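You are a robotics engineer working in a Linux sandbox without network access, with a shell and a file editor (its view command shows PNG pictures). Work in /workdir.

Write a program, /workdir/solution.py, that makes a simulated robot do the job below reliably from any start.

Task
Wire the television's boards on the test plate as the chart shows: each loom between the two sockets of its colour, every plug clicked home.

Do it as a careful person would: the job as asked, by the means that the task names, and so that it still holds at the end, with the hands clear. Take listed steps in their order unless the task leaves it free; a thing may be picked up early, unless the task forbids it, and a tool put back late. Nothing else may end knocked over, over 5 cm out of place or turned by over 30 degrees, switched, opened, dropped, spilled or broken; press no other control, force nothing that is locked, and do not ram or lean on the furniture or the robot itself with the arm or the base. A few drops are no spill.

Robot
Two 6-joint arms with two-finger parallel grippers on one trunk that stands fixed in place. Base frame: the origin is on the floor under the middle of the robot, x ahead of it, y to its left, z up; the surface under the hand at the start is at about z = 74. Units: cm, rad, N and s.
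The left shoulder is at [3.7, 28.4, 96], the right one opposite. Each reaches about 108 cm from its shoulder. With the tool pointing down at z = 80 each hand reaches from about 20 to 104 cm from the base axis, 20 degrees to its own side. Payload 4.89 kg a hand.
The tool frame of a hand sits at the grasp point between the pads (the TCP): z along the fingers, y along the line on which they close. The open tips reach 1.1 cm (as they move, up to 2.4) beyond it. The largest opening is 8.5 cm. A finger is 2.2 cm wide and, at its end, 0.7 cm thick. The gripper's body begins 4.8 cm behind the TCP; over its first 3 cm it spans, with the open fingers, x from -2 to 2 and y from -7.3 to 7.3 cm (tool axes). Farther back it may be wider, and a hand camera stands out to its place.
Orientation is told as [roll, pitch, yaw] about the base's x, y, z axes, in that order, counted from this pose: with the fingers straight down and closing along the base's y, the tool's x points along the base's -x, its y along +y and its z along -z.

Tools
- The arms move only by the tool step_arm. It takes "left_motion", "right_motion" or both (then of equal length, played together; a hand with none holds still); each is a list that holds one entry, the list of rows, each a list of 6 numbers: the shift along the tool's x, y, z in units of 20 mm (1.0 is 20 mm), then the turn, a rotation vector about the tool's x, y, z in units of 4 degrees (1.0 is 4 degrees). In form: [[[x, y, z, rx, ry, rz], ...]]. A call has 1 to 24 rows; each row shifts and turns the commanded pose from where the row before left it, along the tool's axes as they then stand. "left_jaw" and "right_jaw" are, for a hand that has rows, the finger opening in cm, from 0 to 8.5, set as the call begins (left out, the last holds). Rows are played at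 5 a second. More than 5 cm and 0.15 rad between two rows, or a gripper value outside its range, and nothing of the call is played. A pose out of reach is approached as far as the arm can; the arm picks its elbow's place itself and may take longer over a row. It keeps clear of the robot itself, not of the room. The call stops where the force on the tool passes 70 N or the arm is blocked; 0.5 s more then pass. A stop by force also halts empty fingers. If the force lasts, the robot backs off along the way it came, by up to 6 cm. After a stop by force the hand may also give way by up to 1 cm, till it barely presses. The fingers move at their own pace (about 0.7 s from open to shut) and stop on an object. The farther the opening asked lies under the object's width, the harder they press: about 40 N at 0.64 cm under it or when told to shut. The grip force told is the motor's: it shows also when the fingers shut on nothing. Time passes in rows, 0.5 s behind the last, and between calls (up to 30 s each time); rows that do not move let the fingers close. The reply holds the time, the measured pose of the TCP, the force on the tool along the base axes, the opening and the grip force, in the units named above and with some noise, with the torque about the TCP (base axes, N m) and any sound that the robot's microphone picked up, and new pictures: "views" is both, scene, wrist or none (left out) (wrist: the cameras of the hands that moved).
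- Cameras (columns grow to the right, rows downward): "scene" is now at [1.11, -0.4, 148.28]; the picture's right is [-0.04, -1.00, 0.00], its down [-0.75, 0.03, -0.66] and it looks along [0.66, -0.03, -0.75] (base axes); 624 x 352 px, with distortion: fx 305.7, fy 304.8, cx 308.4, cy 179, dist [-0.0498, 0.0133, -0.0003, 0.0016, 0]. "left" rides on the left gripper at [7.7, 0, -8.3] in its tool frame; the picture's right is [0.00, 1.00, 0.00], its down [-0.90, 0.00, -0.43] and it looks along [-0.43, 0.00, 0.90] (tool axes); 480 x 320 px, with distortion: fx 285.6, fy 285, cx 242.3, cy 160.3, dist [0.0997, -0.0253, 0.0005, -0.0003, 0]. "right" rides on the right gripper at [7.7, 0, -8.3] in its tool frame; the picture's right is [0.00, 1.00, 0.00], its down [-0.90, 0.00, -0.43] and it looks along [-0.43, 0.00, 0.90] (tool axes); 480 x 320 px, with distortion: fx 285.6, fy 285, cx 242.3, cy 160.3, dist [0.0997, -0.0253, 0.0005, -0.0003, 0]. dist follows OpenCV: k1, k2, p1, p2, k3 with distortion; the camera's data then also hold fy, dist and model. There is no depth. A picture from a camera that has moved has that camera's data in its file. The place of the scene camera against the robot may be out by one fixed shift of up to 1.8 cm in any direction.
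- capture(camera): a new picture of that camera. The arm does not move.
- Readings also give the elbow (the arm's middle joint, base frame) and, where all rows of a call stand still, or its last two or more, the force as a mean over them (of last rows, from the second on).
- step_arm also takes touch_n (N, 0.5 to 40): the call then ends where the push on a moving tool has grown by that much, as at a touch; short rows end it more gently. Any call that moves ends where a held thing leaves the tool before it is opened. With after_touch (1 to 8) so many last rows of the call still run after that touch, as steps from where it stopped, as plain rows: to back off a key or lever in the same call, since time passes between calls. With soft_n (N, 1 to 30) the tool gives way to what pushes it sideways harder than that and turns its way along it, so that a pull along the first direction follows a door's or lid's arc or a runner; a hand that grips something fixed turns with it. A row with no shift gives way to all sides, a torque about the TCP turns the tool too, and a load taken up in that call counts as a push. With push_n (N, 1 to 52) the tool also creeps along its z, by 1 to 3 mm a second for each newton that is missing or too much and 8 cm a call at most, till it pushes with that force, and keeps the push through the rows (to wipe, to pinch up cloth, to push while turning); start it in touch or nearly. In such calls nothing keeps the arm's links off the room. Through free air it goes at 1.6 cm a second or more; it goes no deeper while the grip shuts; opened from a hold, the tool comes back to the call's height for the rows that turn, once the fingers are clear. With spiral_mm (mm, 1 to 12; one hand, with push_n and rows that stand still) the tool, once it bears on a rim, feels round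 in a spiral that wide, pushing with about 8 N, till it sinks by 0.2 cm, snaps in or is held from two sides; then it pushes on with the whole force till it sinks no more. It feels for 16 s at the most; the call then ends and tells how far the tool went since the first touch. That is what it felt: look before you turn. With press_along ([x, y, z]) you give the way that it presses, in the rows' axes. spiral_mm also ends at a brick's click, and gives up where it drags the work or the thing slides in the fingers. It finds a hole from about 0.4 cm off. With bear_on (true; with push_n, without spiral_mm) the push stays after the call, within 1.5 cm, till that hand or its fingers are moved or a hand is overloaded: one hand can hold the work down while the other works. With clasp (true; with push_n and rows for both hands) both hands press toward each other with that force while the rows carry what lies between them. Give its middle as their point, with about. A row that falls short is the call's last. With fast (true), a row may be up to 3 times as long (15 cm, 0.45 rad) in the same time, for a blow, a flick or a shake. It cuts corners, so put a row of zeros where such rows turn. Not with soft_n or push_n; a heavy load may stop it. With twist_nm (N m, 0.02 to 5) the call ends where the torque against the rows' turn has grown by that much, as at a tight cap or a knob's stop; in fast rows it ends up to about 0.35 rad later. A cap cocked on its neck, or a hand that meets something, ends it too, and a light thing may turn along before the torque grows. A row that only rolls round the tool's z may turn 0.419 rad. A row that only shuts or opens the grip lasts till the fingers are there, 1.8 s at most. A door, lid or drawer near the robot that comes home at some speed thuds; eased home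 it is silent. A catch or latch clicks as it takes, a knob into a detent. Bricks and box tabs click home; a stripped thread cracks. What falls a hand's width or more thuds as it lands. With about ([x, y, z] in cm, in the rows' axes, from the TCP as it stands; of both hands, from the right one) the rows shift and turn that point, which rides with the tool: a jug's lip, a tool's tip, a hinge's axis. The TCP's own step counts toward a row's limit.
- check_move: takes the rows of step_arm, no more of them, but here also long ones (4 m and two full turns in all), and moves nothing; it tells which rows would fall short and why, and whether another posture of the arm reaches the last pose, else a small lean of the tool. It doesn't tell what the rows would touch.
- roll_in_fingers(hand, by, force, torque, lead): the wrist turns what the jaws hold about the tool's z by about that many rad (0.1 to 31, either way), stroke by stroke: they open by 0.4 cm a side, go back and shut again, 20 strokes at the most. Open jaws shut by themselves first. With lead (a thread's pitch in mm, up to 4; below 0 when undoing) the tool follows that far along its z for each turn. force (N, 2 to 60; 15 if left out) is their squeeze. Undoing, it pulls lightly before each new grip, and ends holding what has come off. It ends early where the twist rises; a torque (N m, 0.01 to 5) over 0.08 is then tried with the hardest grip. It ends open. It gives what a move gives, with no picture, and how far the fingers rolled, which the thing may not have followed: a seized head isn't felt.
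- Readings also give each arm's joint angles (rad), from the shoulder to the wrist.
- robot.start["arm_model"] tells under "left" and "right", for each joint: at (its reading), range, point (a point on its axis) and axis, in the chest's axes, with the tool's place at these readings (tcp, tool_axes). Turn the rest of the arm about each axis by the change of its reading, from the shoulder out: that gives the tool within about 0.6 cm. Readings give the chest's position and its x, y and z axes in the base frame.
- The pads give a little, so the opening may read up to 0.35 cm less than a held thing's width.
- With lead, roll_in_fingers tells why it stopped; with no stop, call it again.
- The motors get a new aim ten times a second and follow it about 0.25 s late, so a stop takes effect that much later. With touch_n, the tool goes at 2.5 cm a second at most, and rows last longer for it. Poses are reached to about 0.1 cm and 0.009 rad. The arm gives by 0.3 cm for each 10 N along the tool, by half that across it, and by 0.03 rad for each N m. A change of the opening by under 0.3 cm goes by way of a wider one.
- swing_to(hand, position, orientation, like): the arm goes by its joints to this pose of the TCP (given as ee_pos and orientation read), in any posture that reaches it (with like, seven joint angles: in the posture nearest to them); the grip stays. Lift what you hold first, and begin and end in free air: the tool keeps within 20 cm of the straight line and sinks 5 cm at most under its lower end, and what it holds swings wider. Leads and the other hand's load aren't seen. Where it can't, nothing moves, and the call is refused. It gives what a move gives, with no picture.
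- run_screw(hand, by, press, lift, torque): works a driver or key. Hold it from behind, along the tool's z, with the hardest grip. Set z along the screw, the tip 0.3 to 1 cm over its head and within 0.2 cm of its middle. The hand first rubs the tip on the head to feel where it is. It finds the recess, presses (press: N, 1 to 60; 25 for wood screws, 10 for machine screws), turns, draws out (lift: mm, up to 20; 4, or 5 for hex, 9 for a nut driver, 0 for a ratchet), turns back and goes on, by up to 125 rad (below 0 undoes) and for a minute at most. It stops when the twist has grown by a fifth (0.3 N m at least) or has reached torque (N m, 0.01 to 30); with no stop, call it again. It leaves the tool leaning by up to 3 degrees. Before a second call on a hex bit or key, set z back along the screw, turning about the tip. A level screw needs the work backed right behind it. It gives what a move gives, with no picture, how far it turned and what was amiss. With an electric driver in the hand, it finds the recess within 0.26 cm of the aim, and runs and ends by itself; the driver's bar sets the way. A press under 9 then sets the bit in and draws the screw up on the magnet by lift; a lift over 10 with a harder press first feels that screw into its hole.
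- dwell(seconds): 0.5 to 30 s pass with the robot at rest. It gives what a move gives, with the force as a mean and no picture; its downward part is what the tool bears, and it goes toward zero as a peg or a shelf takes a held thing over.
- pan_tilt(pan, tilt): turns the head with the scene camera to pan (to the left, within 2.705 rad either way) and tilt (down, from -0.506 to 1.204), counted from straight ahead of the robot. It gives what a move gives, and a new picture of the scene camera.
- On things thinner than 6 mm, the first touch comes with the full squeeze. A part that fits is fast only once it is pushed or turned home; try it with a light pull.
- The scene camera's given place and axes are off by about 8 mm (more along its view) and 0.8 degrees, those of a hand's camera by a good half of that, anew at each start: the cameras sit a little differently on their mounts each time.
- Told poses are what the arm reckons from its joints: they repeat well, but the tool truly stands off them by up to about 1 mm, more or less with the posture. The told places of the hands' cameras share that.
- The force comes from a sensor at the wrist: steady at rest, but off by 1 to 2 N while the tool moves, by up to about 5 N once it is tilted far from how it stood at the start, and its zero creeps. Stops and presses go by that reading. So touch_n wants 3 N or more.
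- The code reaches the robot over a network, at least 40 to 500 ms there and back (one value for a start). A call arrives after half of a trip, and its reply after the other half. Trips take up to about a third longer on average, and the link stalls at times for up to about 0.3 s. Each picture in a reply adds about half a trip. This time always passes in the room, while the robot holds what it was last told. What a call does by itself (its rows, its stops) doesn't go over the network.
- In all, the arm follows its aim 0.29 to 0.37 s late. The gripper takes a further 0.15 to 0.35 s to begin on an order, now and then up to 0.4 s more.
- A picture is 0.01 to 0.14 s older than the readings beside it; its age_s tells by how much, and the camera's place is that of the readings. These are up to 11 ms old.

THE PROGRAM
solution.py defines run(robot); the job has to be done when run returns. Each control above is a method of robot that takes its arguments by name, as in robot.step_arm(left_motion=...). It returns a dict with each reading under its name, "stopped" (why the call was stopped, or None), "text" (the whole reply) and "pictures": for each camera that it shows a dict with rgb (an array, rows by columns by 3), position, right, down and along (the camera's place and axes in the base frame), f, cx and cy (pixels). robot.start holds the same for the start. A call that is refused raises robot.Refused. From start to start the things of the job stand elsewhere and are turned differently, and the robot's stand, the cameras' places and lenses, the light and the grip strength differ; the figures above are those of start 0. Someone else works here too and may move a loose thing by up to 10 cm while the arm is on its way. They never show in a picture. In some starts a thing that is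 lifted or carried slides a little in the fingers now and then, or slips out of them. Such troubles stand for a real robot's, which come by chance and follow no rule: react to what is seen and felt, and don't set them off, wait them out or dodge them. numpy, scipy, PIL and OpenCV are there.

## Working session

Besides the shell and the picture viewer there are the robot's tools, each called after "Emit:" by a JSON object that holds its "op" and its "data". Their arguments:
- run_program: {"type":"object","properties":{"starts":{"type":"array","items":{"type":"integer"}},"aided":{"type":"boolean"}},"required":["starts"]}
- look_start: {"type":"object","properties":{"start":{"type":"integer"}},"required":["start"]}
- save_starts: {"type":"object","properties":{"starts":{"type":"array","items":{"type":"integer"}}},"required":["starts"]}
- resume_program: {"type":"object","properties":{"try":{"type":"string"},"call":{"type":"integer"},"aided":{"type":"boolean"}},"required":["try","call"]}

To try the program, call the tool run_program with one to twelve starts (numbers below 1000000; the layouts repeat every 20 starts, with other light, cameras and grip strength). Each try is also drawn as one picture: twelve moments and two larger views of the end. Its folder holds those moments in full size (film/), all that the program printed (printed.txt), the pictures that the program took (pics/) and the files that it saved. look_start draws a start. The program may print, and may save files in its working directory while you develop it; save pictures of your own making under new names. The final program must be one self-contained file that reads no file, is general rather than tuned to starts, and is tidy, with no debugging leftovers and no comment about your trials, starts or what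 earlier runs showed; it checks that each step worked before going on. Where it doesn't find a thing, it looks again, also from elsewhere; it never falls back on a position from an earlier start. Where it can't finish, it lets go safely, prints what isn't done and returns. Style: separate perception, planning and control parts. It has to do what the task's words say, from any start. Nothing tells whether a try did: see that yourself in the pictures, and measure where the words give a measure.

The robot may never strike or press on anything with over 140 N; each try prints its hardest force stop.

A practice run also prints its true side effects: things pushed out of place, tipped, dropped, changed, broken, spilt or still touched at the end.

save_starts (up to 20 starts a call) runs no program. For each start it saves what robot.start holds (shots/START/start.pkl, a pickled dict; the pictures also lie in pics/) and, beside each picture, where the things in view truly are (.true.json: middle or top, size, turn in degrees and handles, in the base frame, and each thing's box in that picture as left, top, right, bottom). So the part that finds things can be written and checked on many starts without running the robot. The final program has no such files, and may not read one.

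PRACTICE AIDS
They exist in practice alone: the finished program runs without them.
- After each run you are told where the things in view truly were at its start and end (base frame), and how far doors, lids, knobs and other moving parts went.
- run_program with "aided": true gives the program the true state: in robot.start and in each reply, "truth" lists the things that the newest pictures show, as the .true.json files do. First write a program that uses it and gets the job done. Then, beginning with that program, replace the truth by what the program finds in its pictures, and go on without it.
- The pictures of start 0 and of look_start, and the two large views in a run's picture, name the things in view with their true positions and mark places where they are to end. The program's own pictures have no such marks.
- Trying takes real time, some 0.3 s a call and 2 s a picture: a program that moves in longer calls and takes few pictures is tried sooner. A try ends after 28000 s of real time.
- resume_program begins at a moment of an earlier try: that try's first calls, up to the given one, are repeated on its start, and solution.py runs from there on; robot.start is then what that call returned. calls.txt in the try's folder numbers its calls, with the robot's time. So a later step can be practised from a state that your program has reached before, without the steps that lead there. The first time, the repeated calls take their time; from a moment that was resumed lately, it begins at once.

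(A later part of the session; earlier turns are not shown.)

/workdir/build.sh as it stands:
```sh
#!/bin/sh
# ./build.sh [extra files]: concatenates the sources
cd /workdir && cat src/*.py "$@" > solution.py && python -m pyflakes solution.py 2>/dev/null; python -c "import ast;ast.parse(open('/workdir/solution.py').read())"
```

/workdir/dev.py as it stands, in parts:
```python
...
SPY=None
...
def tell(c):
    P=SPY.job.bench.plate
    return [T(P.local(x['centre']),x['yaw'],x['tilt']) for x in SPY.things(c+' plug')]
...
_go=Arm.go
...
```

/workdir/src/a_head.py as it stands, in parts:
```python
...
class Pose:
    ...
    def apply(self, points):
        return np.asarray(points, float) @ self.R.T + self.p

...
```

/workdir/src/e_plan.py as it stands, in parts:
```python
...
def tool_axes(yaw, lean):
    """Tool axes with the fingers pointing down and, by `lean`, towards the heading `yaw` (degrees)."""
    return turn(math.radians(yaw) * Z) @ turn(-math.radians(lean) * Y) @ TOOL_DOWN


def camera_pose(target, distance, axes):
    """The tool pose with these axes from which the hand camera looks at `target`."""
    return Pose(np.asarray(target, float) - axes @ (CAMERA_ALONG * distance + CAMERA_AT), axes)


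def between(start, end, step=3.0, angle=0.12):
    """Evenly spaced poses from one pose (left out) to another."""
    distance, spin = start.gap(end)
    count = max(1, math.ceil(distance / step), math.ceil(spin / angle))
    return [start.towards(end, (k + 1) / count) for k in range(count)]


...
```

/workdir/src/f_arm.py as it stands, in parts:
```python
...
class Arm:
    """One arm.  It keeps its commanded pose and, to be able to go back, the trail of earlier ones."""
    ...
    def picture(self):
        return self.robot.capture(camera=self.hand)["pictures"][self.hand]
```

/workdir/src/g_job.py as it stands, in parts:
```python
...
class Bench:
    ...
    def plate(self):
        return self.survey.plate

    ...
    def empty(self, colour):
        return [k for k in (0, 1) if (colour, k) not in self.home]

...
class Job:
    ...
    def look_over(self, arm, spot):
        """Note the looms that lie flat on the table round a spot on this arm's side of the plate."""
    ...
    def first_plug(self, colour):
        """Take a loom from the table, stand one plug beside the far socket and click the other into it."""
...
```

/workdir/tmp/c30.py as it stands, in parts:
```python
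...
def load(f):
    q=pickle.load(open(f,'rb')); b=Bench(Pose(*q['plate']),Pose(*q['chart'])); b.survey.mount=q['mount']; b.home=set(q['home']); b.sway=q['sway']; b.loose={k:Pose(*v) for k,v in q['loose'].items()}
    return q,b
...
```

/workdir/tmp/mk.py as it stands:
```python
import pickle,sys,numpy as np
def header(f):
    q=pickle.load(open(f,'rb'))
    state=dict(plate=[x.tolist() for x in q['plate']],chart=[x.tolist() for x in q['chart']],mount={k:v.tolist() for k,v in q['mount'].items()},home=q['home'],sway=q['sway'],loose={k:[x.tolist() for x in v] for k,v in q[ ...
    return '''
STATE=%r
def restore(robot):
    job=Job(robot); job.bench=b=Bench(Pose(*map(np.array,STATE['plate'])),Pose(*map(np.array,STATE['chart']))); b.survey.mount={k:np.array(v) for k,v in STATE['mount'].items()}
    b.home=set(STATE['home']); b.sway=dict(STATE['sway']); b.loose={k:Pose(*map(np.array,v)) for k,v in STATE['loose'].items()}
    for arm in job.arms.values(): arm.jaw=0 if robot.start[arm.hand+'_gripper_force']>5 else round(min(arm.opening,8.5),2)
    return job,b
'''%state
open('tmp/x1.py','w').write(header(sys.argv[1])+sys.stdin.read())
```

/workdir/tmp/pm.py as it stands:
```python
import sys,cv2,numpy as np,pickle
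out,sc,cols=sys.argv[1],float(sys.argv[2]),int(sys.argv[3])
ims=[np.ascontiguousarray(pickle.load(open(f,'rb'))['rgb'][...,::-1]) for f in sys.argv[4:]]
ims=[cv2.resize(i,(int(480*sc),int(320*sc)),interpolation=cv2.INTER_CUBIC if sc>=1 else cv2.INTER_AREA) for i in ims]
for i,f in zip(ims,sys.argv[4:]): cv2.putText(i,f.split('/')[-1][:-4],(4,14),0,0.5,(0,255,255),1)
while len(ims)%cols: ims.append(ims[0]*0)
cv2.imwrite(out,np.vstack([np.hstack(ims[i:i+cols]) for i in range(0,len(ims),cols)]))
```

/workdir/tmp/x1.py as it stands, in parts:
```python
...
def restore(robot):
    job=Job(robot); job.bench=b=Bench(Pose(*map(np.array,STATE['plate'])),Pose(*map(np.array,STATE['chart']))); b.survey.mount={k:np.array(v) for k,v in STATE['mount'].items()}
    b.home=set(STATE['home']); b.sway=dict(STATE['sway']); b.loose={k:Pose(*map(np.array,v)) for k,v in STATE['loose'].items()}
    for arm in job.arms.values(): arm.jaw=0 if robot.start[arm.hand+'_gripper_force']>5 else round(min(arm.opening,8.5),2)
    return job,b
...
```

```bash
cd /workdir && cut -c1-200 runs/052_start38/log.txt | grep -v -E 'check:|TROUBLE in (shift|set_down|second)|^\[[0-9]*\] (let_go|second_plug|look_closely|set_down|shift_plug)' | sed -n '30,120p'; python3 tmp/pm.py tmp/m.png 1.0 3 runs/052_start38/p00[369]* runs/052_start38/p02[58]* runs/052_start38/p08[0-3]*
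```

```text
   TROUBLE in close_on the fingers met something short of the plug
   look_closely -> [P([1.39 10.50 2.68] a[-0.83 0.55 0.05] n[0.35 0.46 0.81]) [. .]]
   truth [[5.05 -0.46 3.26] y-180 t3, [1.48 10.45 2.56] y56 t91]
[122] close_on right P([1.39 10.50 2.68] a[-0.83 0.55 0.05] n[0.04 -0.03 1.00]) G(slant0 at[-0.40 0 -2.75] play0.35 c0.76)
   TROUBLE in close_on the fingers met something short of the plug
   look_closely -> [P([1.51 10.50 2.63] a[-0.83 0.55 0.04] n[0.34 0.45 0.82]) [. .]]
   truth [[5.05 -0.46 3.26] y-180 t3, [1.58 10.45 2.56] y55 t91]
[134] close_on right P([1.51 10.50 2.63] a[-0.83 0.55 0.04] n[0.04 -0.02 1.00]) G(slant0 at[-0.40 0 -2.75] play0.35 c0.76)
   TROUBLE in close_on the fingers met something short of the plug
   look_closely -> [P([1.56 10.58 2.58] a[-0.83 0.55 0.04] n[-0.32 -0.43 -0.84]) [. .]]
   truth [[5.05 -0.46 3.26] y-180 t3, [1.68 10.55 2.56] y57 t90]
[146] close_on right P([1.56 10.58 2.58] a[-0.83 0.55 0.04] n[0.03 -0.02 1.00]) G(slant0 at[-0.40 0 -2.75] play0.35 c0.76)
   TROUBLE in close_on the fingers met something short of the plug
   way_out 2 [-2.67 1.77 4.87] tool z [-0.03 0.02 -1.00]
END [1] [[5.05 -0.46 3.26] y-180 t3, [1.28 10.75 2.46] y57 t90]
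[151] first_plug green
   plan_first P([-3.32 -28.21 0.50] a[-0.71 0.71 0] n[0 0 1.00]) twin [0 -4.17 0.36] (0, -13.2) swing 0 top 23
   plan_first P([-3.25 -28.28 0.50] a[-0.72 0.70 0] n[0 0 1.00]) twin [0 -4.10 0.45] (0, -13.2) swing 0 top 23
[160] close_on right P([-3.25 -28.28 0.50] a[-0.72 0.70 0] n[0 0 1.00]) G(slant55 at[0.40 0 0.04] play0.65 c0.12)
   opening 1.52 off [-0.25 0.36 0.04]
   hang [-0.21 -5.40 -12.30] [[5.21 -18.16 19.76] y178 t0, [4.99 -23.56 7.46] y177 t14]
[168] plug_in right green 0 G(slant55 at[0.40 0 0.04] play0.65 c0.12)
   refine 0.51 by [0 -0.02 -0.46] [1.00 0 0] P([5.48 -8.79 6.40] a[0.01 -0.01 -1.00] n[-1.00 0.01 -0.01]) truth [[5.53 -8.86 6.36] y178 t0]
   press (4,) True went [-0.13 -0.33 -1.07] force [0.70 0.30 0.90] opening 1.52
   truth [[5.60 -21.36 1.36] y179 t22, [5.53 -9.06 3.26] y179 t2]
   look_closely -> [P([5.59 -21.27 1.49] a[0.04 -0.36 -0.93] n[0.99 -0.08 0.07]) [. .]]
   truth [[5.60 -21.36 1.36] y179 t22, [5.53 -9.06 3.26] y179 t2]
   refine 0.69 by [0 0.01 -0.01] [0 0 -1.00] P([5.59 -21.27 1.51] a[0.04 -0.36 -0.93] n[1.00 -0.06 0.07]) truth [[5.60 -21.36 1.36] y179 t22]
[184] close_on right P([5.59 -21.27 1.51] a[0.04 -0.36 -0.93] n[-1.00 0.06 -0.07]) G(slant62 at[0.25 0 -0.69] play0.35 c0.52)
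   opening 1.52 off [0.07 -0.04 -0.06]
[188] plug_in right green 1 G(slant62 at[0.25 0 -0.69] play0.35 c0.52)
   refine 0.66 by [0 -0.03 -0.09] [0 0 0] P([-7.35 -10.53 5.92] a[0 0 -1.00] n[-1.00 0 0]) truth [[-7.37 -10.63 5.76] y-179 t1]
   press (4,) True went [-0.11 -0.01 -0.97] force [0.90 1.00 0.50] opening 1.48
   truth [[-7.47 -10.53 3.16] y180 t2, [5.53 -9.06 3.26] y179 t2]
   way_out 2 [-5.30 0.06 2.43] tool z [0.50 -0.01 -0.87]
END [] [[-7.47 -10.53 3.16] y180 t1, [5.53 -9.06 3.26] y179 t2]
[195] first_plug orange
   plan_first P([13.33 -22.33 0.50] a[-0.49 0.87 0] n[0 0 1.00]) twin [0 -4.59 -0.04] (0, -8.8) None
[198] lay_ready right orange [P([13.33 -22.33 0.50] a[-0.49 0.87 0] n[0 0 1.00]) P([9.35 -24.61 0.50] a[-0.48 0.88 0] n[0 0 1.00])] [0 -8.80]
   look_closely -> [P([9.44 -24.72 0.50] a[-0.50 0.87 0] n[0 0 1.00]) [. .]]
   truth [[9.49 -24.77 0.46] y41 t90, [13.40 -22.48 0.46] y-86 t90]
[207] close_on right P([9.44 -24.72 0.50] a[-0.50 0.87 0] n[0 0 1.00]) G(slant0 at[-0.40 0 -2.75] play0.55 c0.61)
   opening 0.31 off [0.08 0.03 -0.06]
   shift_plug -> P([7.88 -23.37 0.50] a[-0.26 0.97 0] n[0 0 1.00])
   truth [[7.89 -23.37 0.46] y-62 t90, [13.40 -22.18 0.46] y110 t90]
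   look_closely -> [P([13.37 -22.16 0.50] a[-0.28 0.96 0] n[0 0 1.00]) [. .]]
   truth [[7.89 -23.37 0.46] y-62 t90, [13.40 -22.18 0.46] y110 t90]
[223] close_on right P([13.37 -22.16 0.50] a[-0.28 0.96 0] n[0 0 1.00]) G(slant0 at[-0.40 0 -2.75] play0.55 c0.61)
      [225] ["stopped in row 5 (right hand): the force on the tool changed by as much as was asked; the commanded pose now lies on the row's line, as far along as the tool got"]
   opening 0.31 off [-0.05 -0.01 -0.07]
   shift_plug -> P([13.00 -22.00 0.50] a[-0.26 0.97 0] n[0 0 1.00])
   truth [[7.89 -23.37 0.46] y-58 t90, [13.10 -22.08 0.46] y111 t90]
[231] first_plug orange
   plan_first P([12.94 -21.89 0.50] a[-0.25 0.97 0] n[0 0 1.00]) twin [0 -5.32 0.02] (0, -8.8) swing 0 top 23
   plan_first P([13.02 -21.99 0.50] a[-0.25 0.97 0] n[0 0 1.00]) twin [0 -5.35 0.01] (0, -8.8) swing 0 top 23
[240] close_on right P([13.02 -21.99 0.50] a[-0.25 0.97 0] n[0 0 1.00]) G(slant55 at[0.40 0 0.04] play0.65 c0.12)
   opening 2.07 off [0.01 -0.03 0.01]
   hang [0.19 -5.10 -12.60] [[4.60 -20.96 19.16] y179 t0, [4.79 -26.06 6.56] y179 t14]
[248] plug_in right orange 0 G(slant55 at[0.40 0 0.04] play0.65 c0.12)
   refine 0.70 by [0 -0.02 0] [1.00 0 0] P([4.56 -16.06 5.79] a[0 0 -1.00] n[-1.00 0 0]) truth [[4.51 -16.16 5.66] y179 t0]
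   press (4,) True went [-0.13 0.07 -1.02] force [0.40 0.90 -0.50] opening 2.07
   truth [[4.69 -25.36 1.36] y179 t4, [4.51 -16.06 3.16] y179 t2]
   way_out 3 [-2.25 -8.00 0.58] tool z [0.61 0.01 -0.79]
   look_closely -> [P([4.75 -25.28 1.36] a[0.05 -0.01 -1.00] n[-1.00 0.08 -0.05]) [. .]]
   truth [[4.69 -25.36 1.36] y179 t2, [4.51 -16.06 3.16] y179 t1]
   refine 0.74 by [0 -0.01 0] [1.00 -3.00 -2.00] P([4.75 -25.29 1.36] a[0.09 -0.02 -1.00] n[-0.99 0.04 -0.10]) truth [[4.69 -25.36 1.36] y179 t2]
[266] close_on right P([4.75 -25.29 1.36] a[0.09 -0.02 -1.00] n[-0.99 0.04 -0.10]) G(slant62 at[0.25 0 0.01] play0.65 c0.06)
   opening 2.11 off [0.02 0.02 0]
[270] plug_in right orange 1 G(slant62 at[0.25 0 0.01] play0.65 c0.06)
   refine 0.74 by [0 -0.02 -0.08] [-1.00 0 -1.00] P([-4.96 -15.76 5.90] a[0 0.03 -1.00] n[-1.00 -0.03 0]) truth [[-4.99 -15.83 5.76] y-179 t4]
   press (4,) True went [-0.07 -0.05 -0.98] force [0.90 0.40 0.80] opening 2.11
   truth [[-4.99 -15.83 3.16] y180 t1, [4.51 -16.06 3.16] y179 t0]
   way_out 2 [-5.31 0.18 2.39] tool z [0.51 -0.03 -0.86]
END [] [[-4.99 -15.83 3.16] y180 t1, [4.51 -16.06 3.16] y179 t0]
real time 934 s
```

View /workdir/tmp/m.png

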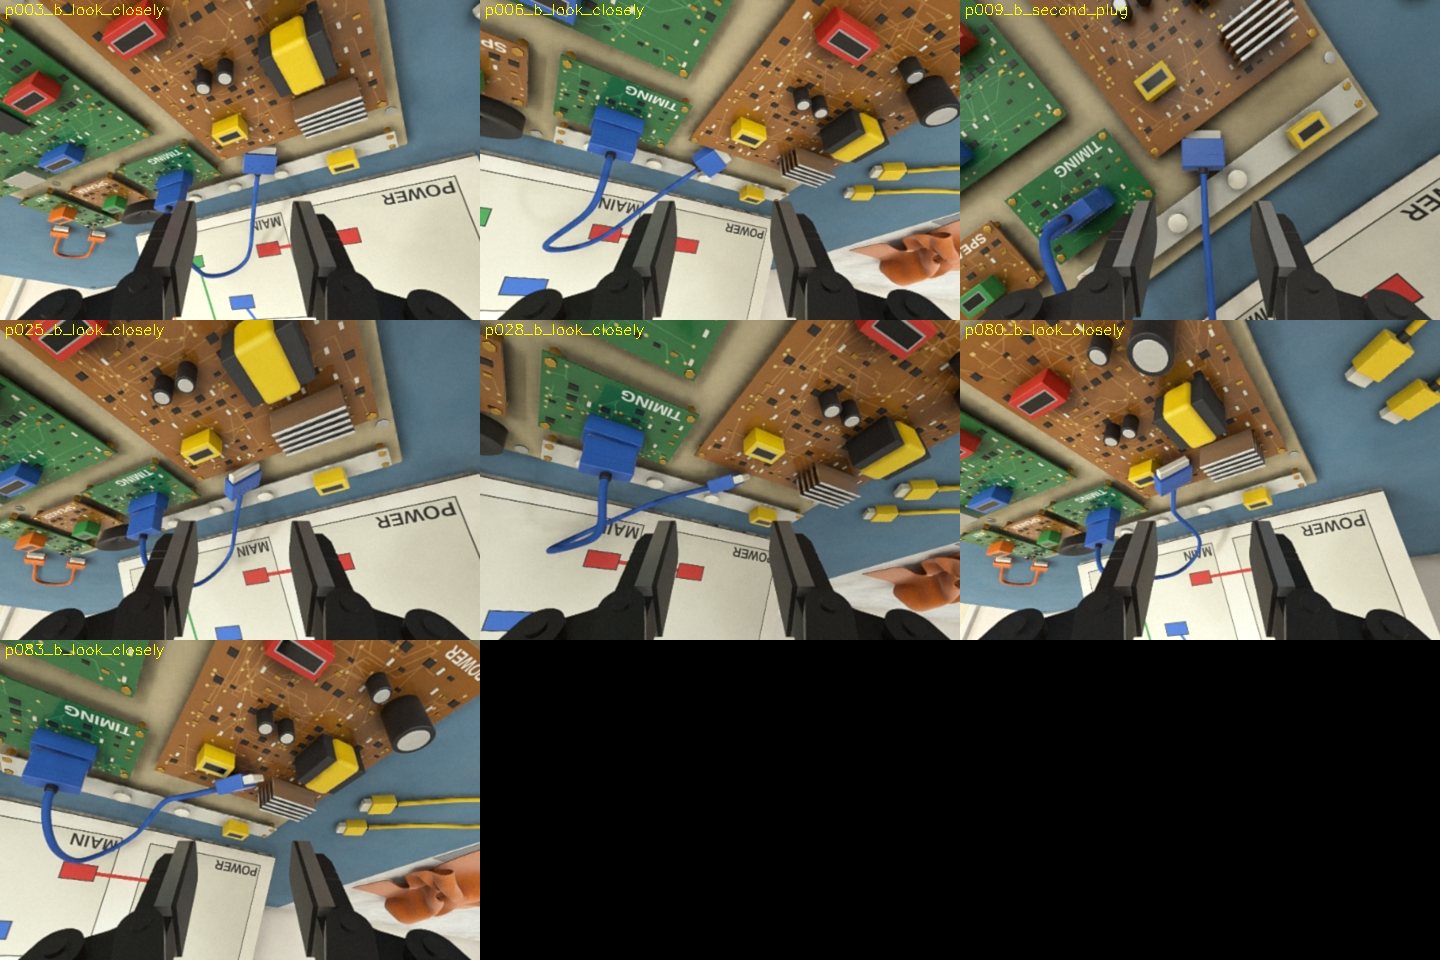

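```bash
cd /workdir && cat > tmp/land.sh <<'EE'
#!/bin/sh
python3 tmp/mk.py runs/041_start38/$1 <<E
def _run(robot):
    job,b=restore(robot); c='blue'; L=job.arms['left']
    $2
    go0=Arm.go
    def snap(t):
        old=SPY.tag; SPY.tag=t; L.picture(); SPY.tag=old; print('snap',t,tell(c))
    def go(self,w,**k):
        if self.hand=='right' and k=={'step':1.0} and len(w)==2:
            _go(L,[camera_pose(b.plate.apply([6,3,11]),40,tool_axes(-90,35))],rest=2)
            snap('hang')
            for i,x in enumerate(between(self.aim,w[0],3.2)+between(w[0],w[1],2.5)): _go(self,[x],step=1.0); snap('land%d'%i)
        else: go0(self,w,**k)
    Arm.go=go
    while len(b.empty(c))==2: job.first_plug(c)
    snap('end')
E
./build.sh dev.py tmp/x1.py
EE
sh tmp/land.sh p057_look_over.pkl
```

```text
(no output)
```

Emit:
{"op": "resume_program", "data": {"try": "041_start38", "call": 54, "aided": true}}

```text
start 38: the program ran to its end; ended at 221 s after 56 calls; force stops 0; side effects: none; picture: runs/053_start38/film.png
truly, at the start (base frame, cm): red loom middle [57.3, 38.0, 74.3]; red plug middle [53.5, 30.3, 74.5], turned 65.0 degrees; red plug middle [57.2, 29.8, 74.5], turned -58.0 degrees; yellow loom middle [67.6, 36.1, 74.3]; yellow plug middle [69.6, 28.2, 74.5], turned -79.0 degrees; yellow plug middle [74.0, 29.7, 74.5], turned 129.0 degrees; blue loom middle [70.5, -32.4, 74.4]; blue plug middle [70.1, -23.9, 74.6], turned 76.0 degrees; blue plug middle [73.0, -24.5, 74.5], turned 76.0 degrees; green loom middle [64.8, -28.6, 74.5]; green plug middle [58.0, -22.9, 74.5], turned 54.0 degrees; green plug middle [62.1, -20.8, 74.5], turned 34.0 degrees; orange loom middle [84.1, -26.7, 74.3]; orange plug middle [78.0, -20.7, 74.5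], turned 41.0 degrees; orange plug middle [81.9, -18.4, 74.5], turned -86.0 degrees; wiring chart middle [94.7, 6.8, 87.3], turned -90.0 degrees
truly, at the end (base frame, cm): red loom middle [57.3, 38.0, 74.3]; red plug middle [53.5, 30.3, 74.5], turned 65.0 degrees; red plug middle [57.2, 29.8, 74.5], turned -58.0 degrees; yellow loom middle [67.6, 36.1, 74.3]; yellow plug middle [69.6, 28.2, 74.5], turned -79.0 degrees; yellow plug middle [74.0, 29.7, 74.5], turned 129.0 degrees; blue loom middle [79.7, 2.8, 80.8]; blue plug middle [73.4, 3.5, 77.4], turned 180.0 degrees; blue plug middle [78.3, 10.4, 76.1], turned 126.0 degrees; green loom middle [72.0, -27.3, 74.3]; green plug middle [63.3, -27.1, 74.5], turned -11.0 degrees; green plug middle [64.6, -23.8, 74.5], turned 132.0 degrees; orange loom middle [84.1, -26.7, 74.3]; orange plug middle [78.0, -20.7, 74.5], turned 41.0 degrees; orange plug middle [81.9, -18.4, 74.5], turned -86.0 degrees; wiring chart middle [94.7, 6.8, 87.3], turned -90.0 degrees
snap hang [[5.66 3.74 19.46] y179 t4, [9.67 7.43 3.46] y83 t16]
snap land0 [[5.66 3.74 16.36] y179 t4, [9.67 7.43 2.96] y95 t19]
snap land1 [[5.66 3.74 13.26] y179 t4, [9.67 7.33 3.06] y105 t24]
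snap land2 [[5.56 3.74 10.06] y179 t4, [9.77 7.23 3.06] y111 t27]
snap land3 [[5.56 3.74 6.96] y179 t4, [9.87 7.03 2.96] y115 t31]
snap land4 [[5.26 1.54 6.46] y179 t4, [9.87 6.53 2.66] y124 t41]
snap land5 [[4.85 -0.66 5.96] y179 t4, [9.87 6.33 2.26] y130 t54]
snap end [[4.95 -0.56 3.36] y180 t7, [9.87 6.33 2.06] y126 t68]
```

```bash
cd /workdir && python3 tmp/pm.py tmp/m.png 1.0 3 runs/053_start38/*_hang.pkl runs/053_start38/*land*.pkl runs/053_start38/*_end.pkl; cut -c1-200 runs/053_start38/log.txt
```

```text
[0] first_plug blue
[3] lay_ready right blue [P([0.82 -29.31 0.50] a[0.09 1.00 0] n[0 0 1.00]) P([6.85 -29.84 0.50] a[0.30 0.95 0] n[0 0 1.00])] [0.70 8.30]
[4] look_closely right blue [75.37 -25.78 74.54]
   look_closely -> [P([6.97 -29.97 0.50] a[0.30 0.96 0] n[0 0 1.00]) [. .]]
   truth [[0.88 -29.45 0.56] y86 t85, [6.98 -29.96 0.46] y-105 t90]
[10] shift_plug 2
[12] close_on right P([6.97 -29.97 0.50] a[0.30 0.96 0] n[0 0 1.00]) G(slant0 at[-0.40 0 -2.75] play0.55 c0.61)
   opening 0.31 off [0 0.01 0]
   shift_plug -> P([7.00 -29.50 0.50] a[0 1.00 0] n[0 0 1.00])
   truth [[0.98 -29.25 0.56] y85 t85, [6.98 -29.46 0.46] y-98 t90]
[20] first_plug blue
   plan_first P([0.81 -29.14 0.50] a[0.09 1.00 0] n[0 0 1.00]) twin [0 6.08 0.34] (0.7, 8.3) swing 0 top 23
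   plan_first P([0.91 -29.09 0.50] a[0.09 1.00 0] n[0 0 1.00]) twin [0 6.10 0.22] (0.7, 8.3) swing 0 top 23
[29] close_on right P([0.91 -29.09 0.50] a[0.09 1.00 0] n[0 0 1.00]) G(slant55 at[0.40 0 0.04] play0.65 c0.12)
   opening 2.81 off [-0.08 0.03 0.05]
[49] plug_in right blue 0 G(slant55 at[0.40 0 0.04] play0.65 c0.12)
   refine 0.65 by [0 -0.08 -0.13] [1.00 0 0] P([4.86 -0.57 6.00] a[-0.01 -0.01 -1.00] n[-1.00 0.01 0.01]) truth [[4.85 -0.56 5.96] y179 t4]
   press (4,) True went [-0.04 0.06 -0.95] force [2.00 -0.60 0.30] opening 2.81
   truth [[4.95 -0.56 3.36] y180 t7, [9.87 6.33 2.06] y126 t68]
real time 162 s
```

View /workdir/tmp/m.png

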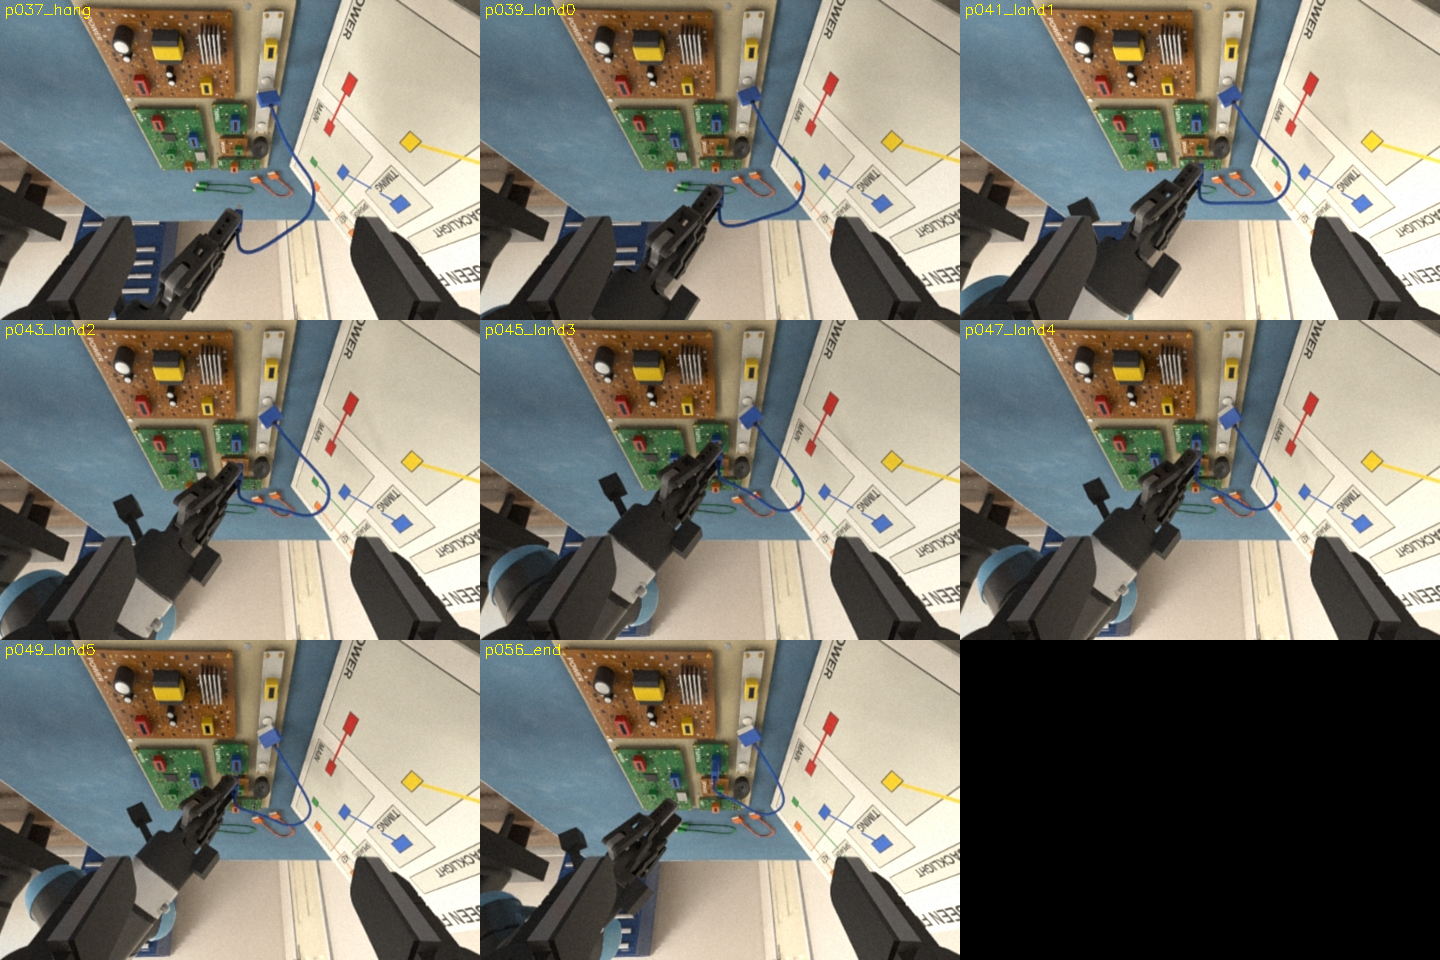

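```bash
cd /workdir && python3 - <<'E'
import pickle,cv2,numpy as np
def L(f): return np.ascontiguousarray(pickle.load(open(f,'rb'))['rgb'][...,::-1])
c=[('041_start38/p030_b_look_closely',(90,30,230,130)),('041_start38/p027_b_look_closely',(60,110,200,210)),('041_start38/p045_b_look_closely',(90,50,230,150)),('041_start38/p042_b_look_closely',(90,120,230,220))]
ims=[cv2.resize(L('runs/%s.pkl'%f)[b[1]:b[3],b[0]:b[2]],(560,400),interpolation=cv2.INTER_CUBIC) for f,b in c]
cv2.imwrite('tmp/m.png',np.vstack([np.hstack(ims[:2]),np.hstack(ims[2:])]))
E
cat tmp/c8.py; ls runs | tr '\n' ' '
```

```text
exec(open('tmp/pv.py').read())
from multiprocessing import Pool
import os
cv2.setNumThreads(1)
M={c:PlugModel(c) for c in SOCKETS}
fs=[f for f in sorted(glob.glob('runs/02[14]*/p*look_over.pkl')+glob.glob('runs/036*/p*look_over.pkl'))]
seen={}; keep=[]
for f in fs:
    q=pickle.load(open(f,'rb')); k=(f.split('/')[1],q['cam'],tuple(np.round(q['position'],-0)))
    if k not in seen: seen[k]=1; keep.append(f)
def one(f):
    v0=load(f); P=Pose(*v0.q['plate']); ch=Pose(*v0.q['chart']); out=[]
    h=cv2.cvtColor(v0.rgb/255,cv2.COLOR_RGB2HSV); m=(abs(h[...,0]-205)<12)&(h[...,1]>0.2)&(h[...,1]<0.55)&(h[...,2]>0.3); B=np.median(v0.rgb[m][:,2])
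    for name,gain,add in (('asis',np.ones(3),0),('bright',np.ones(3)*205/B,14),('warm',np.array([1.06,1,.94])*190/B,5),('cool',np.array([.94,1,1.06])*190/B,5),('dark',np.array([.96,1,1.04])*100/B,0)):
        v=load(f); v.rgb=np.clip(v.rgb*gain+add,0,255).astype(np.float32)
        pts=level_grid(P,np.arange(-50,45,.3),np.arange(-70,70,.3),.5); pts=pts[v.shows(v.project(pts),8)&beside_plate(P,pts)]
        pts=pts[~behind_chart(v,P@ch,pts)]
        for c in SOCKETS:
            l=find_loom(M[c],v,clear_of_cloth([v],P,c,pts))
            if l: out.append((name,c,l.merit,P.local((l.plugs[0].p+l.plugs[1].p)/2)[:2]))
    return f,out
if __name__=='__main__':
    with Pool(os.cpu_count()) as p: R=p.map(one,keep)
    pickle.dump(R,open('tmp/c8.pkl','wb'))
    ms={}
    for f,out in R:
        for c in SOCKETS:
            o=[x for x in out if x[1]==c]
            for x in o: ms.setdefault((c,x[0]),[]).append(x[2])
            if o and (len(o)<5 or np.ptp([x[3] for x in o],axis=0).max()>.6): print(f[5:-14],c,[(x[0],round(x[2],2),*x[3].round(0).tolist()) for x in o])
    for k in sorted(ms): print(k,len(ms[k]),np.percentile(ms[k],[0,10,50]),end='; ')
002_start1 003_start0 004_start0 005_start0 006_start0 007_start0 008_start0 009_start12 009_start5 010_start12 011_start12 012_start12 013_start12 014_start12 015_start18 016_start0 017_start0 018_start0 019_start0 020_start0 021_start0 021_start18 022_start18 023_start18 024_start1 024_start2 024_start3 024_start4 024_start5 024_start6 025_start2 026_start18 027_start2 028_start4 029_start0 030_start0 031_start0 032_start0 033_start0 034_start0 035_start4 036_start27 036_start28 036_start29 036_start30 038_start31 038_start32 038_start33 038_start34 039_start30 040_start30 041_start35 041_start36 041_start37 041_start38 042_start38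 043_start35 044_start38 045_start38 046_start38 047_start38 048_start38 049_start38 050_start38 051_start38 052_start38 053_start38 
```

View /workdir/tmp/m.png

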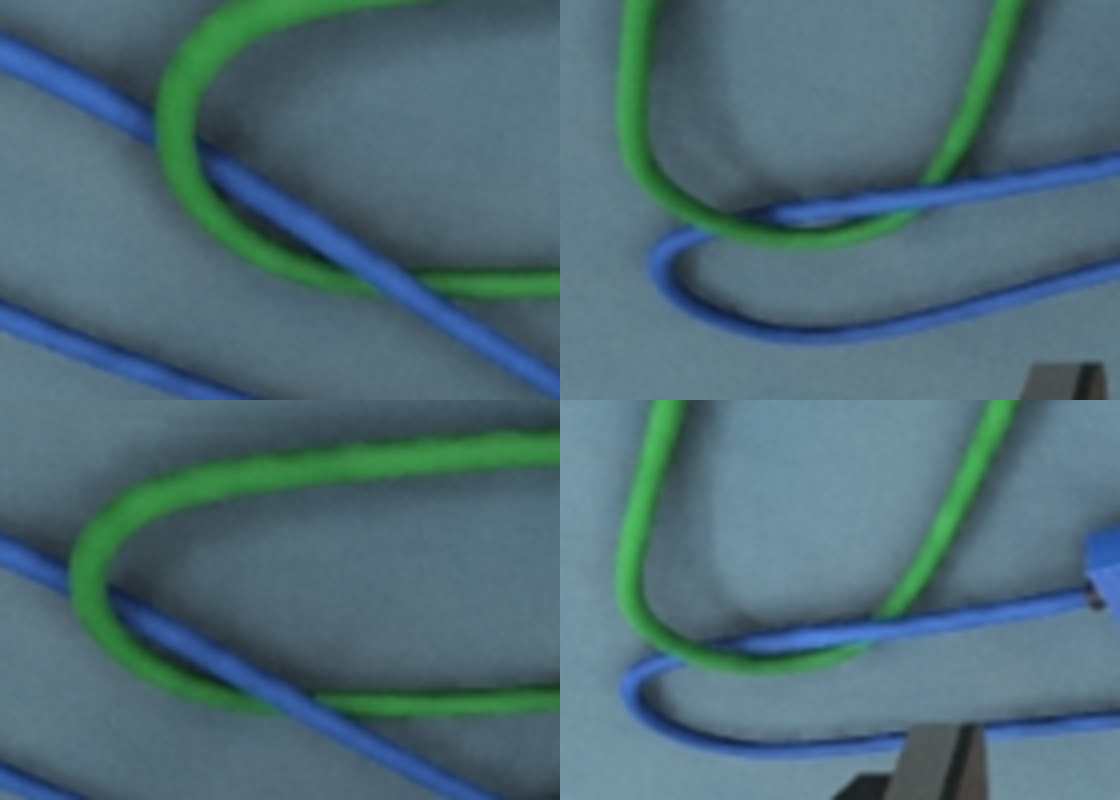

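```bash
cd /workdir && python3 - <<'E'
import pickle,cv2,numpy as np,glob
rs=['021_start0']+['024_start%d'%i for i in range(1,7)]+['036_start%d'%i for i in range(27,31)]+['038_start%d'%i for i in range(31,35)]+['041_start%d'%i for i in range(35,39)]
ims=[]
for r in rs:
    for cam in('right','left'):
        for f in sorted(glob.glob('runs/%s/p*look_over.pkl'%r)):
            q=pickle.load(open(f,'rb'))
            if q['cam']==cam:
                im=np.ascontiguousarray(q['rgb'][70:290,90:390,::-1]); im=cv2.resize(im,(225,165),interpolation=cv2.INTER_AREA); cv2.putText(im,r[9:],(4,14),0,0.5,(0,255,255),1); ims.append(im); break
while len(ims)%7: ims.append(ims[0]*0)
cv2.imwrite('tmp/m.png',np.vstack([np.hstack(ims[i:i+7]) for i in range(0,len(ims),7)]))
E
```

```text
(no output)
```

View /workdir/tmp/m.png

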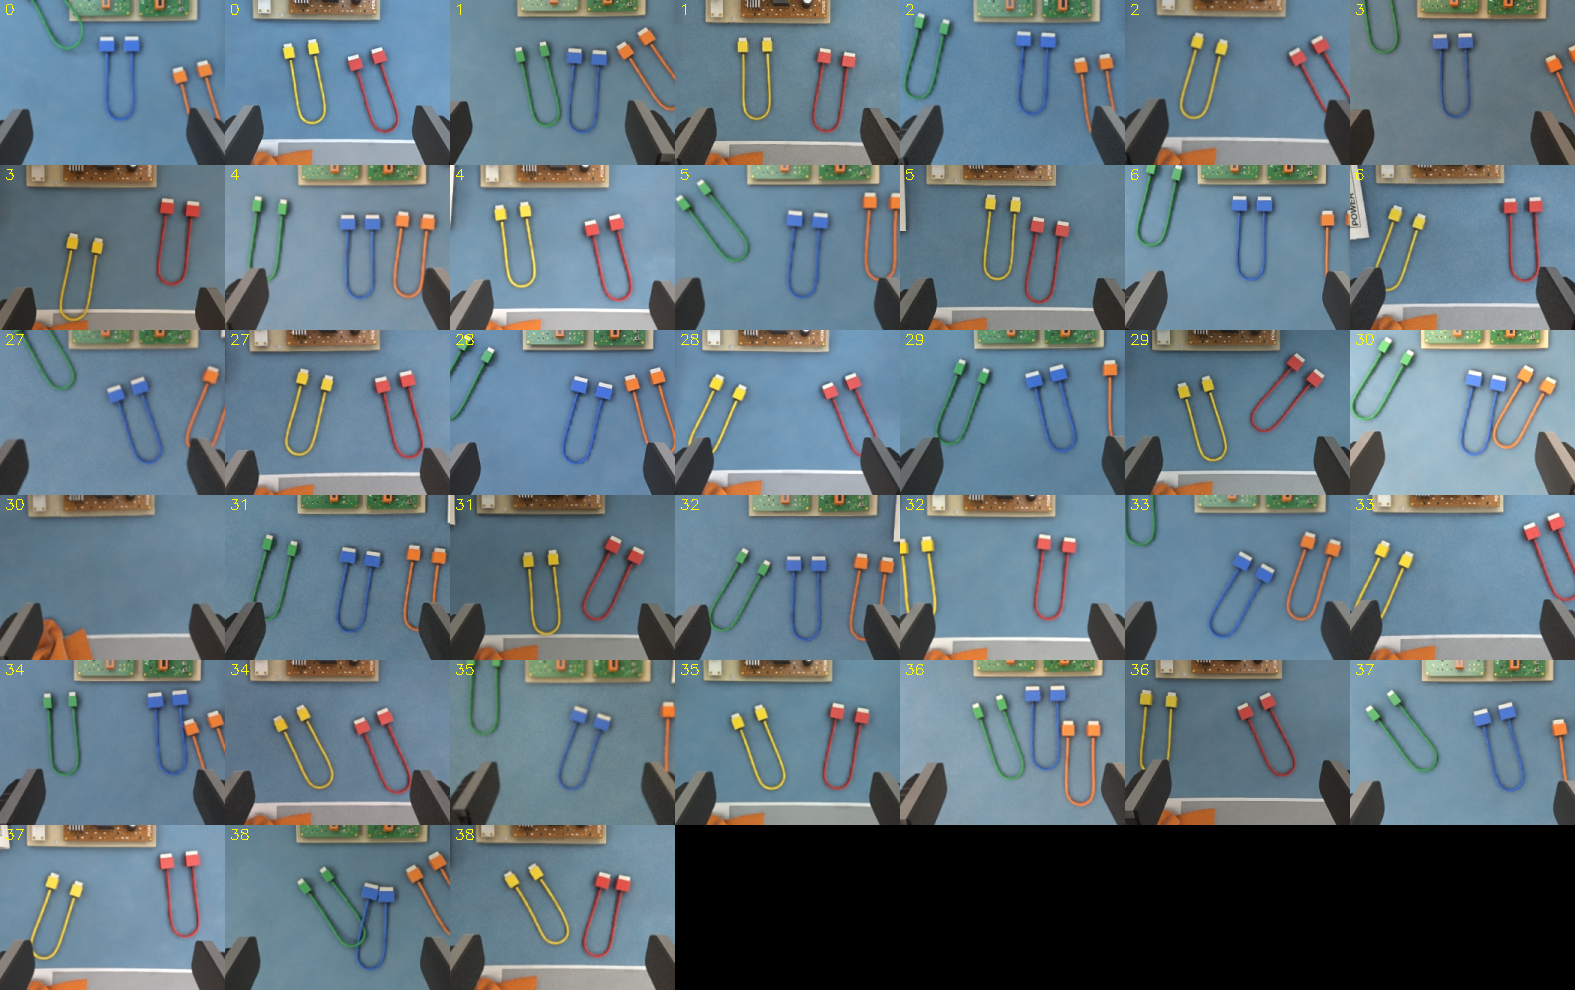

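```bash
cd /workdir && wc -l src/*.py dev.py && cat build.sh && cat src/a_head.py
```

```text
  108 src/a_head.py
  226 src/b_plate.py
  366 src/c_plug.py
  460 src/e_plan.py
  118 src/f_arm.py
  453 src/g_job.py
  112 dev.py
 1843 total
#!/bin/sh
# ./build.sh [extra files]: concatenates the sources
cd /workdir && cat src/*.py "$@" > solution.py && python -m pyflakes solution.py 2>/dev/null; python -c "import ast;ast.parse(open('/workdir/solution.py').read())"
"""Wire the television's boards: five looms, ten plugs, each clicked into a socket of its colour.

The plugs lie flat and the sockets face up, so a plug is taken by its narrow sides with the
hand leaning over its lead, turned tongue-down and pressed home.  The loom's other plug is
stood on its tongue on the way, and is then fetched from there.

Parts: the workpieces' shapes, PERCEPTION, PLANNING, CONTROL, THE JOB.  Units: cm, rad, N.
"""
import contextlib
import functools
import itertools
import math
from dataclasses import dataclass, replace

import cv2
import numpy as np
from scipy.optimize import least_squares
from scipy.spatial import cKDTree
from scipy.spatial.transform import Rotation

X, Y, Z = np.eye(3)
HANDS = ("left", "right")
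TABLE_Z = 74.0

# The test plate in its own frame: origin on the table under its middle, axes as on the chart.
PLATE_HALF = (11.8, 19.0)
PLATE_TOP, BOARD_Z = 0.5, 1.45
GREEN_BOARDS = ((-11.0, -0.6, -18.3, 2.1), (1.3, 7.0, -4.5, 3.4), (0.9, 9.9, -18.5, -13.7))
BROWN_BOARDS = ((-11.0, 4.9, 4.8, 18.2), (1.8, 7.1, -12.1, -6.1))
# The plate itself and what stands on it, as x from, x to, y from, y to, top.
PLATE_PARTS = (
    (-PLATE_HALF[0], PLATE_HALF[0], -PLATE_HALF[1], PLATE_HALF[1], PLATE_TOP),
    *((*board, BOARD_Z) for board in GREEN_BOARDS + BROWN_BOARDS),
    (8.1, 10.5, -4.2, 18.2, BOARD_Z), (8.9, 10.0, -2.0, 9.2, 1.8),              # backlight strip, its lamps
    (-3.0, -1.0, -13.2, -9.9, 2.25), (-8.3, -6.0, -6.6, -4.3, 1.6),             # tuner can, processor
    (1.6, 3.9, 13.0, 17.0, 3.2), (-4.1, -0.8, 12.9, 16.4, 3.5),                 # heat sink, transformer
    (-8.2, -6.2, 14.5, 16.5, 3.9), (-8.3, -7.3, 12.5, 13.5, 2.6), (-3.7, -2.7, 8.6, 11.1, 2.6),  # capacitors
    (7.6, 11.2, -12.7, -6.1, 2.1), (7.9, 9.2, -18.2, -14.4, 2.4),               # loudspeaker, keys
)
# Middles of the socket mouths.  The looms are wired in this order.
SOCKETS = {
    "blue": ((5.0, -0.5, 2.67), (-2.5, -5.5, 2.67)),
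    "green": ((5.5, -9.0, 2.67), (-7.5, -10.5, 2.67)),
    "orange": ((4.5, -16.0, 2.67), (-5.0, -15.8, 2.67)),
    "yellow": ((9.4, 14.0, 2.67), (1.2, 8.0, 2.67)),
    "red": ((-7.5, 8.0, 2.67), (-7.5, -0.5, 2.67)),
}
SOCKET_HALF_THICK, SOCKET_WALL = 0.7, 0.2

# The chart leans back from its foot.
CHART_HALF_WIDTH, CHART_LENGTH, CHART_LEAN = 21.0, 29.7, math.radians(25)
CLOTH_COLOUR = "orange"

# A plug in its own frame: x out of its broad face, y across its width, z towards the tongue.
PLUG_WIDTH = {"orange": 2.1, "green": 1.5, "blue": 2.8, "yellow": 1.8, "red": 2.4}
PLUG_HALF_THICK = 0.5
PLUG_BACK, PLUG_FRONT, PLUG_TIP = -1.35, 0.65, 1.35
LEAD_RADIUS, LEAD_LENGTH = 0.2, 26.0


def unit(v):
    v = np.asarray(v, float)
    return v / np.linalg.norm(v)


def turn(rotvec):
    return Rotation.from_rotvec(rotvec).as_matrix()


def rotvec_of(matrix):
    return Rotation.from_matrix(matrix).as_rotvec()


@dataclass(frozen=True)
class Pose:
    """A frame: its origin p and the matrix R whose columns are its axes."""
    p: np.ndarray
    R: np.ndarray

    def __matmul__(self, other):
        return Pose(self.p + self.R @ other.p, self.R @ other.R)

    def inverse(self):
        return Pose(-self.R.T @ self.p, self.R.T)

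    def apply(self, points):
        return np.asarray(points, float) @ self.R.T + self.p

    def local(self, points):
        return (np.asarray(points, float) - self.p) @ self.R

    def shifted(self, by):
        return Pose(self.p + by, self.R)

    def nudged(self, twist):
        """Shifted by twist[:3] and turned by twist[3:], both in its own axes."""
        return self @ Pose(np.asarray(twist[:3], float), turn(twist[3:]))

    def towards(self, other, share):
        spin = turn(share * rotvec_of(self.R.T @ other.R))
        return Pose(self.p + share * (other.p - self.p), self.R @ spin)

    def gap(self, other):
        """Distance and angle to another pose."""
        return (float(np.linalg.norm(other.p - self.p)),
                float(np.linalg.norm(rotvec_of(self.R.T @ other.R))))
```

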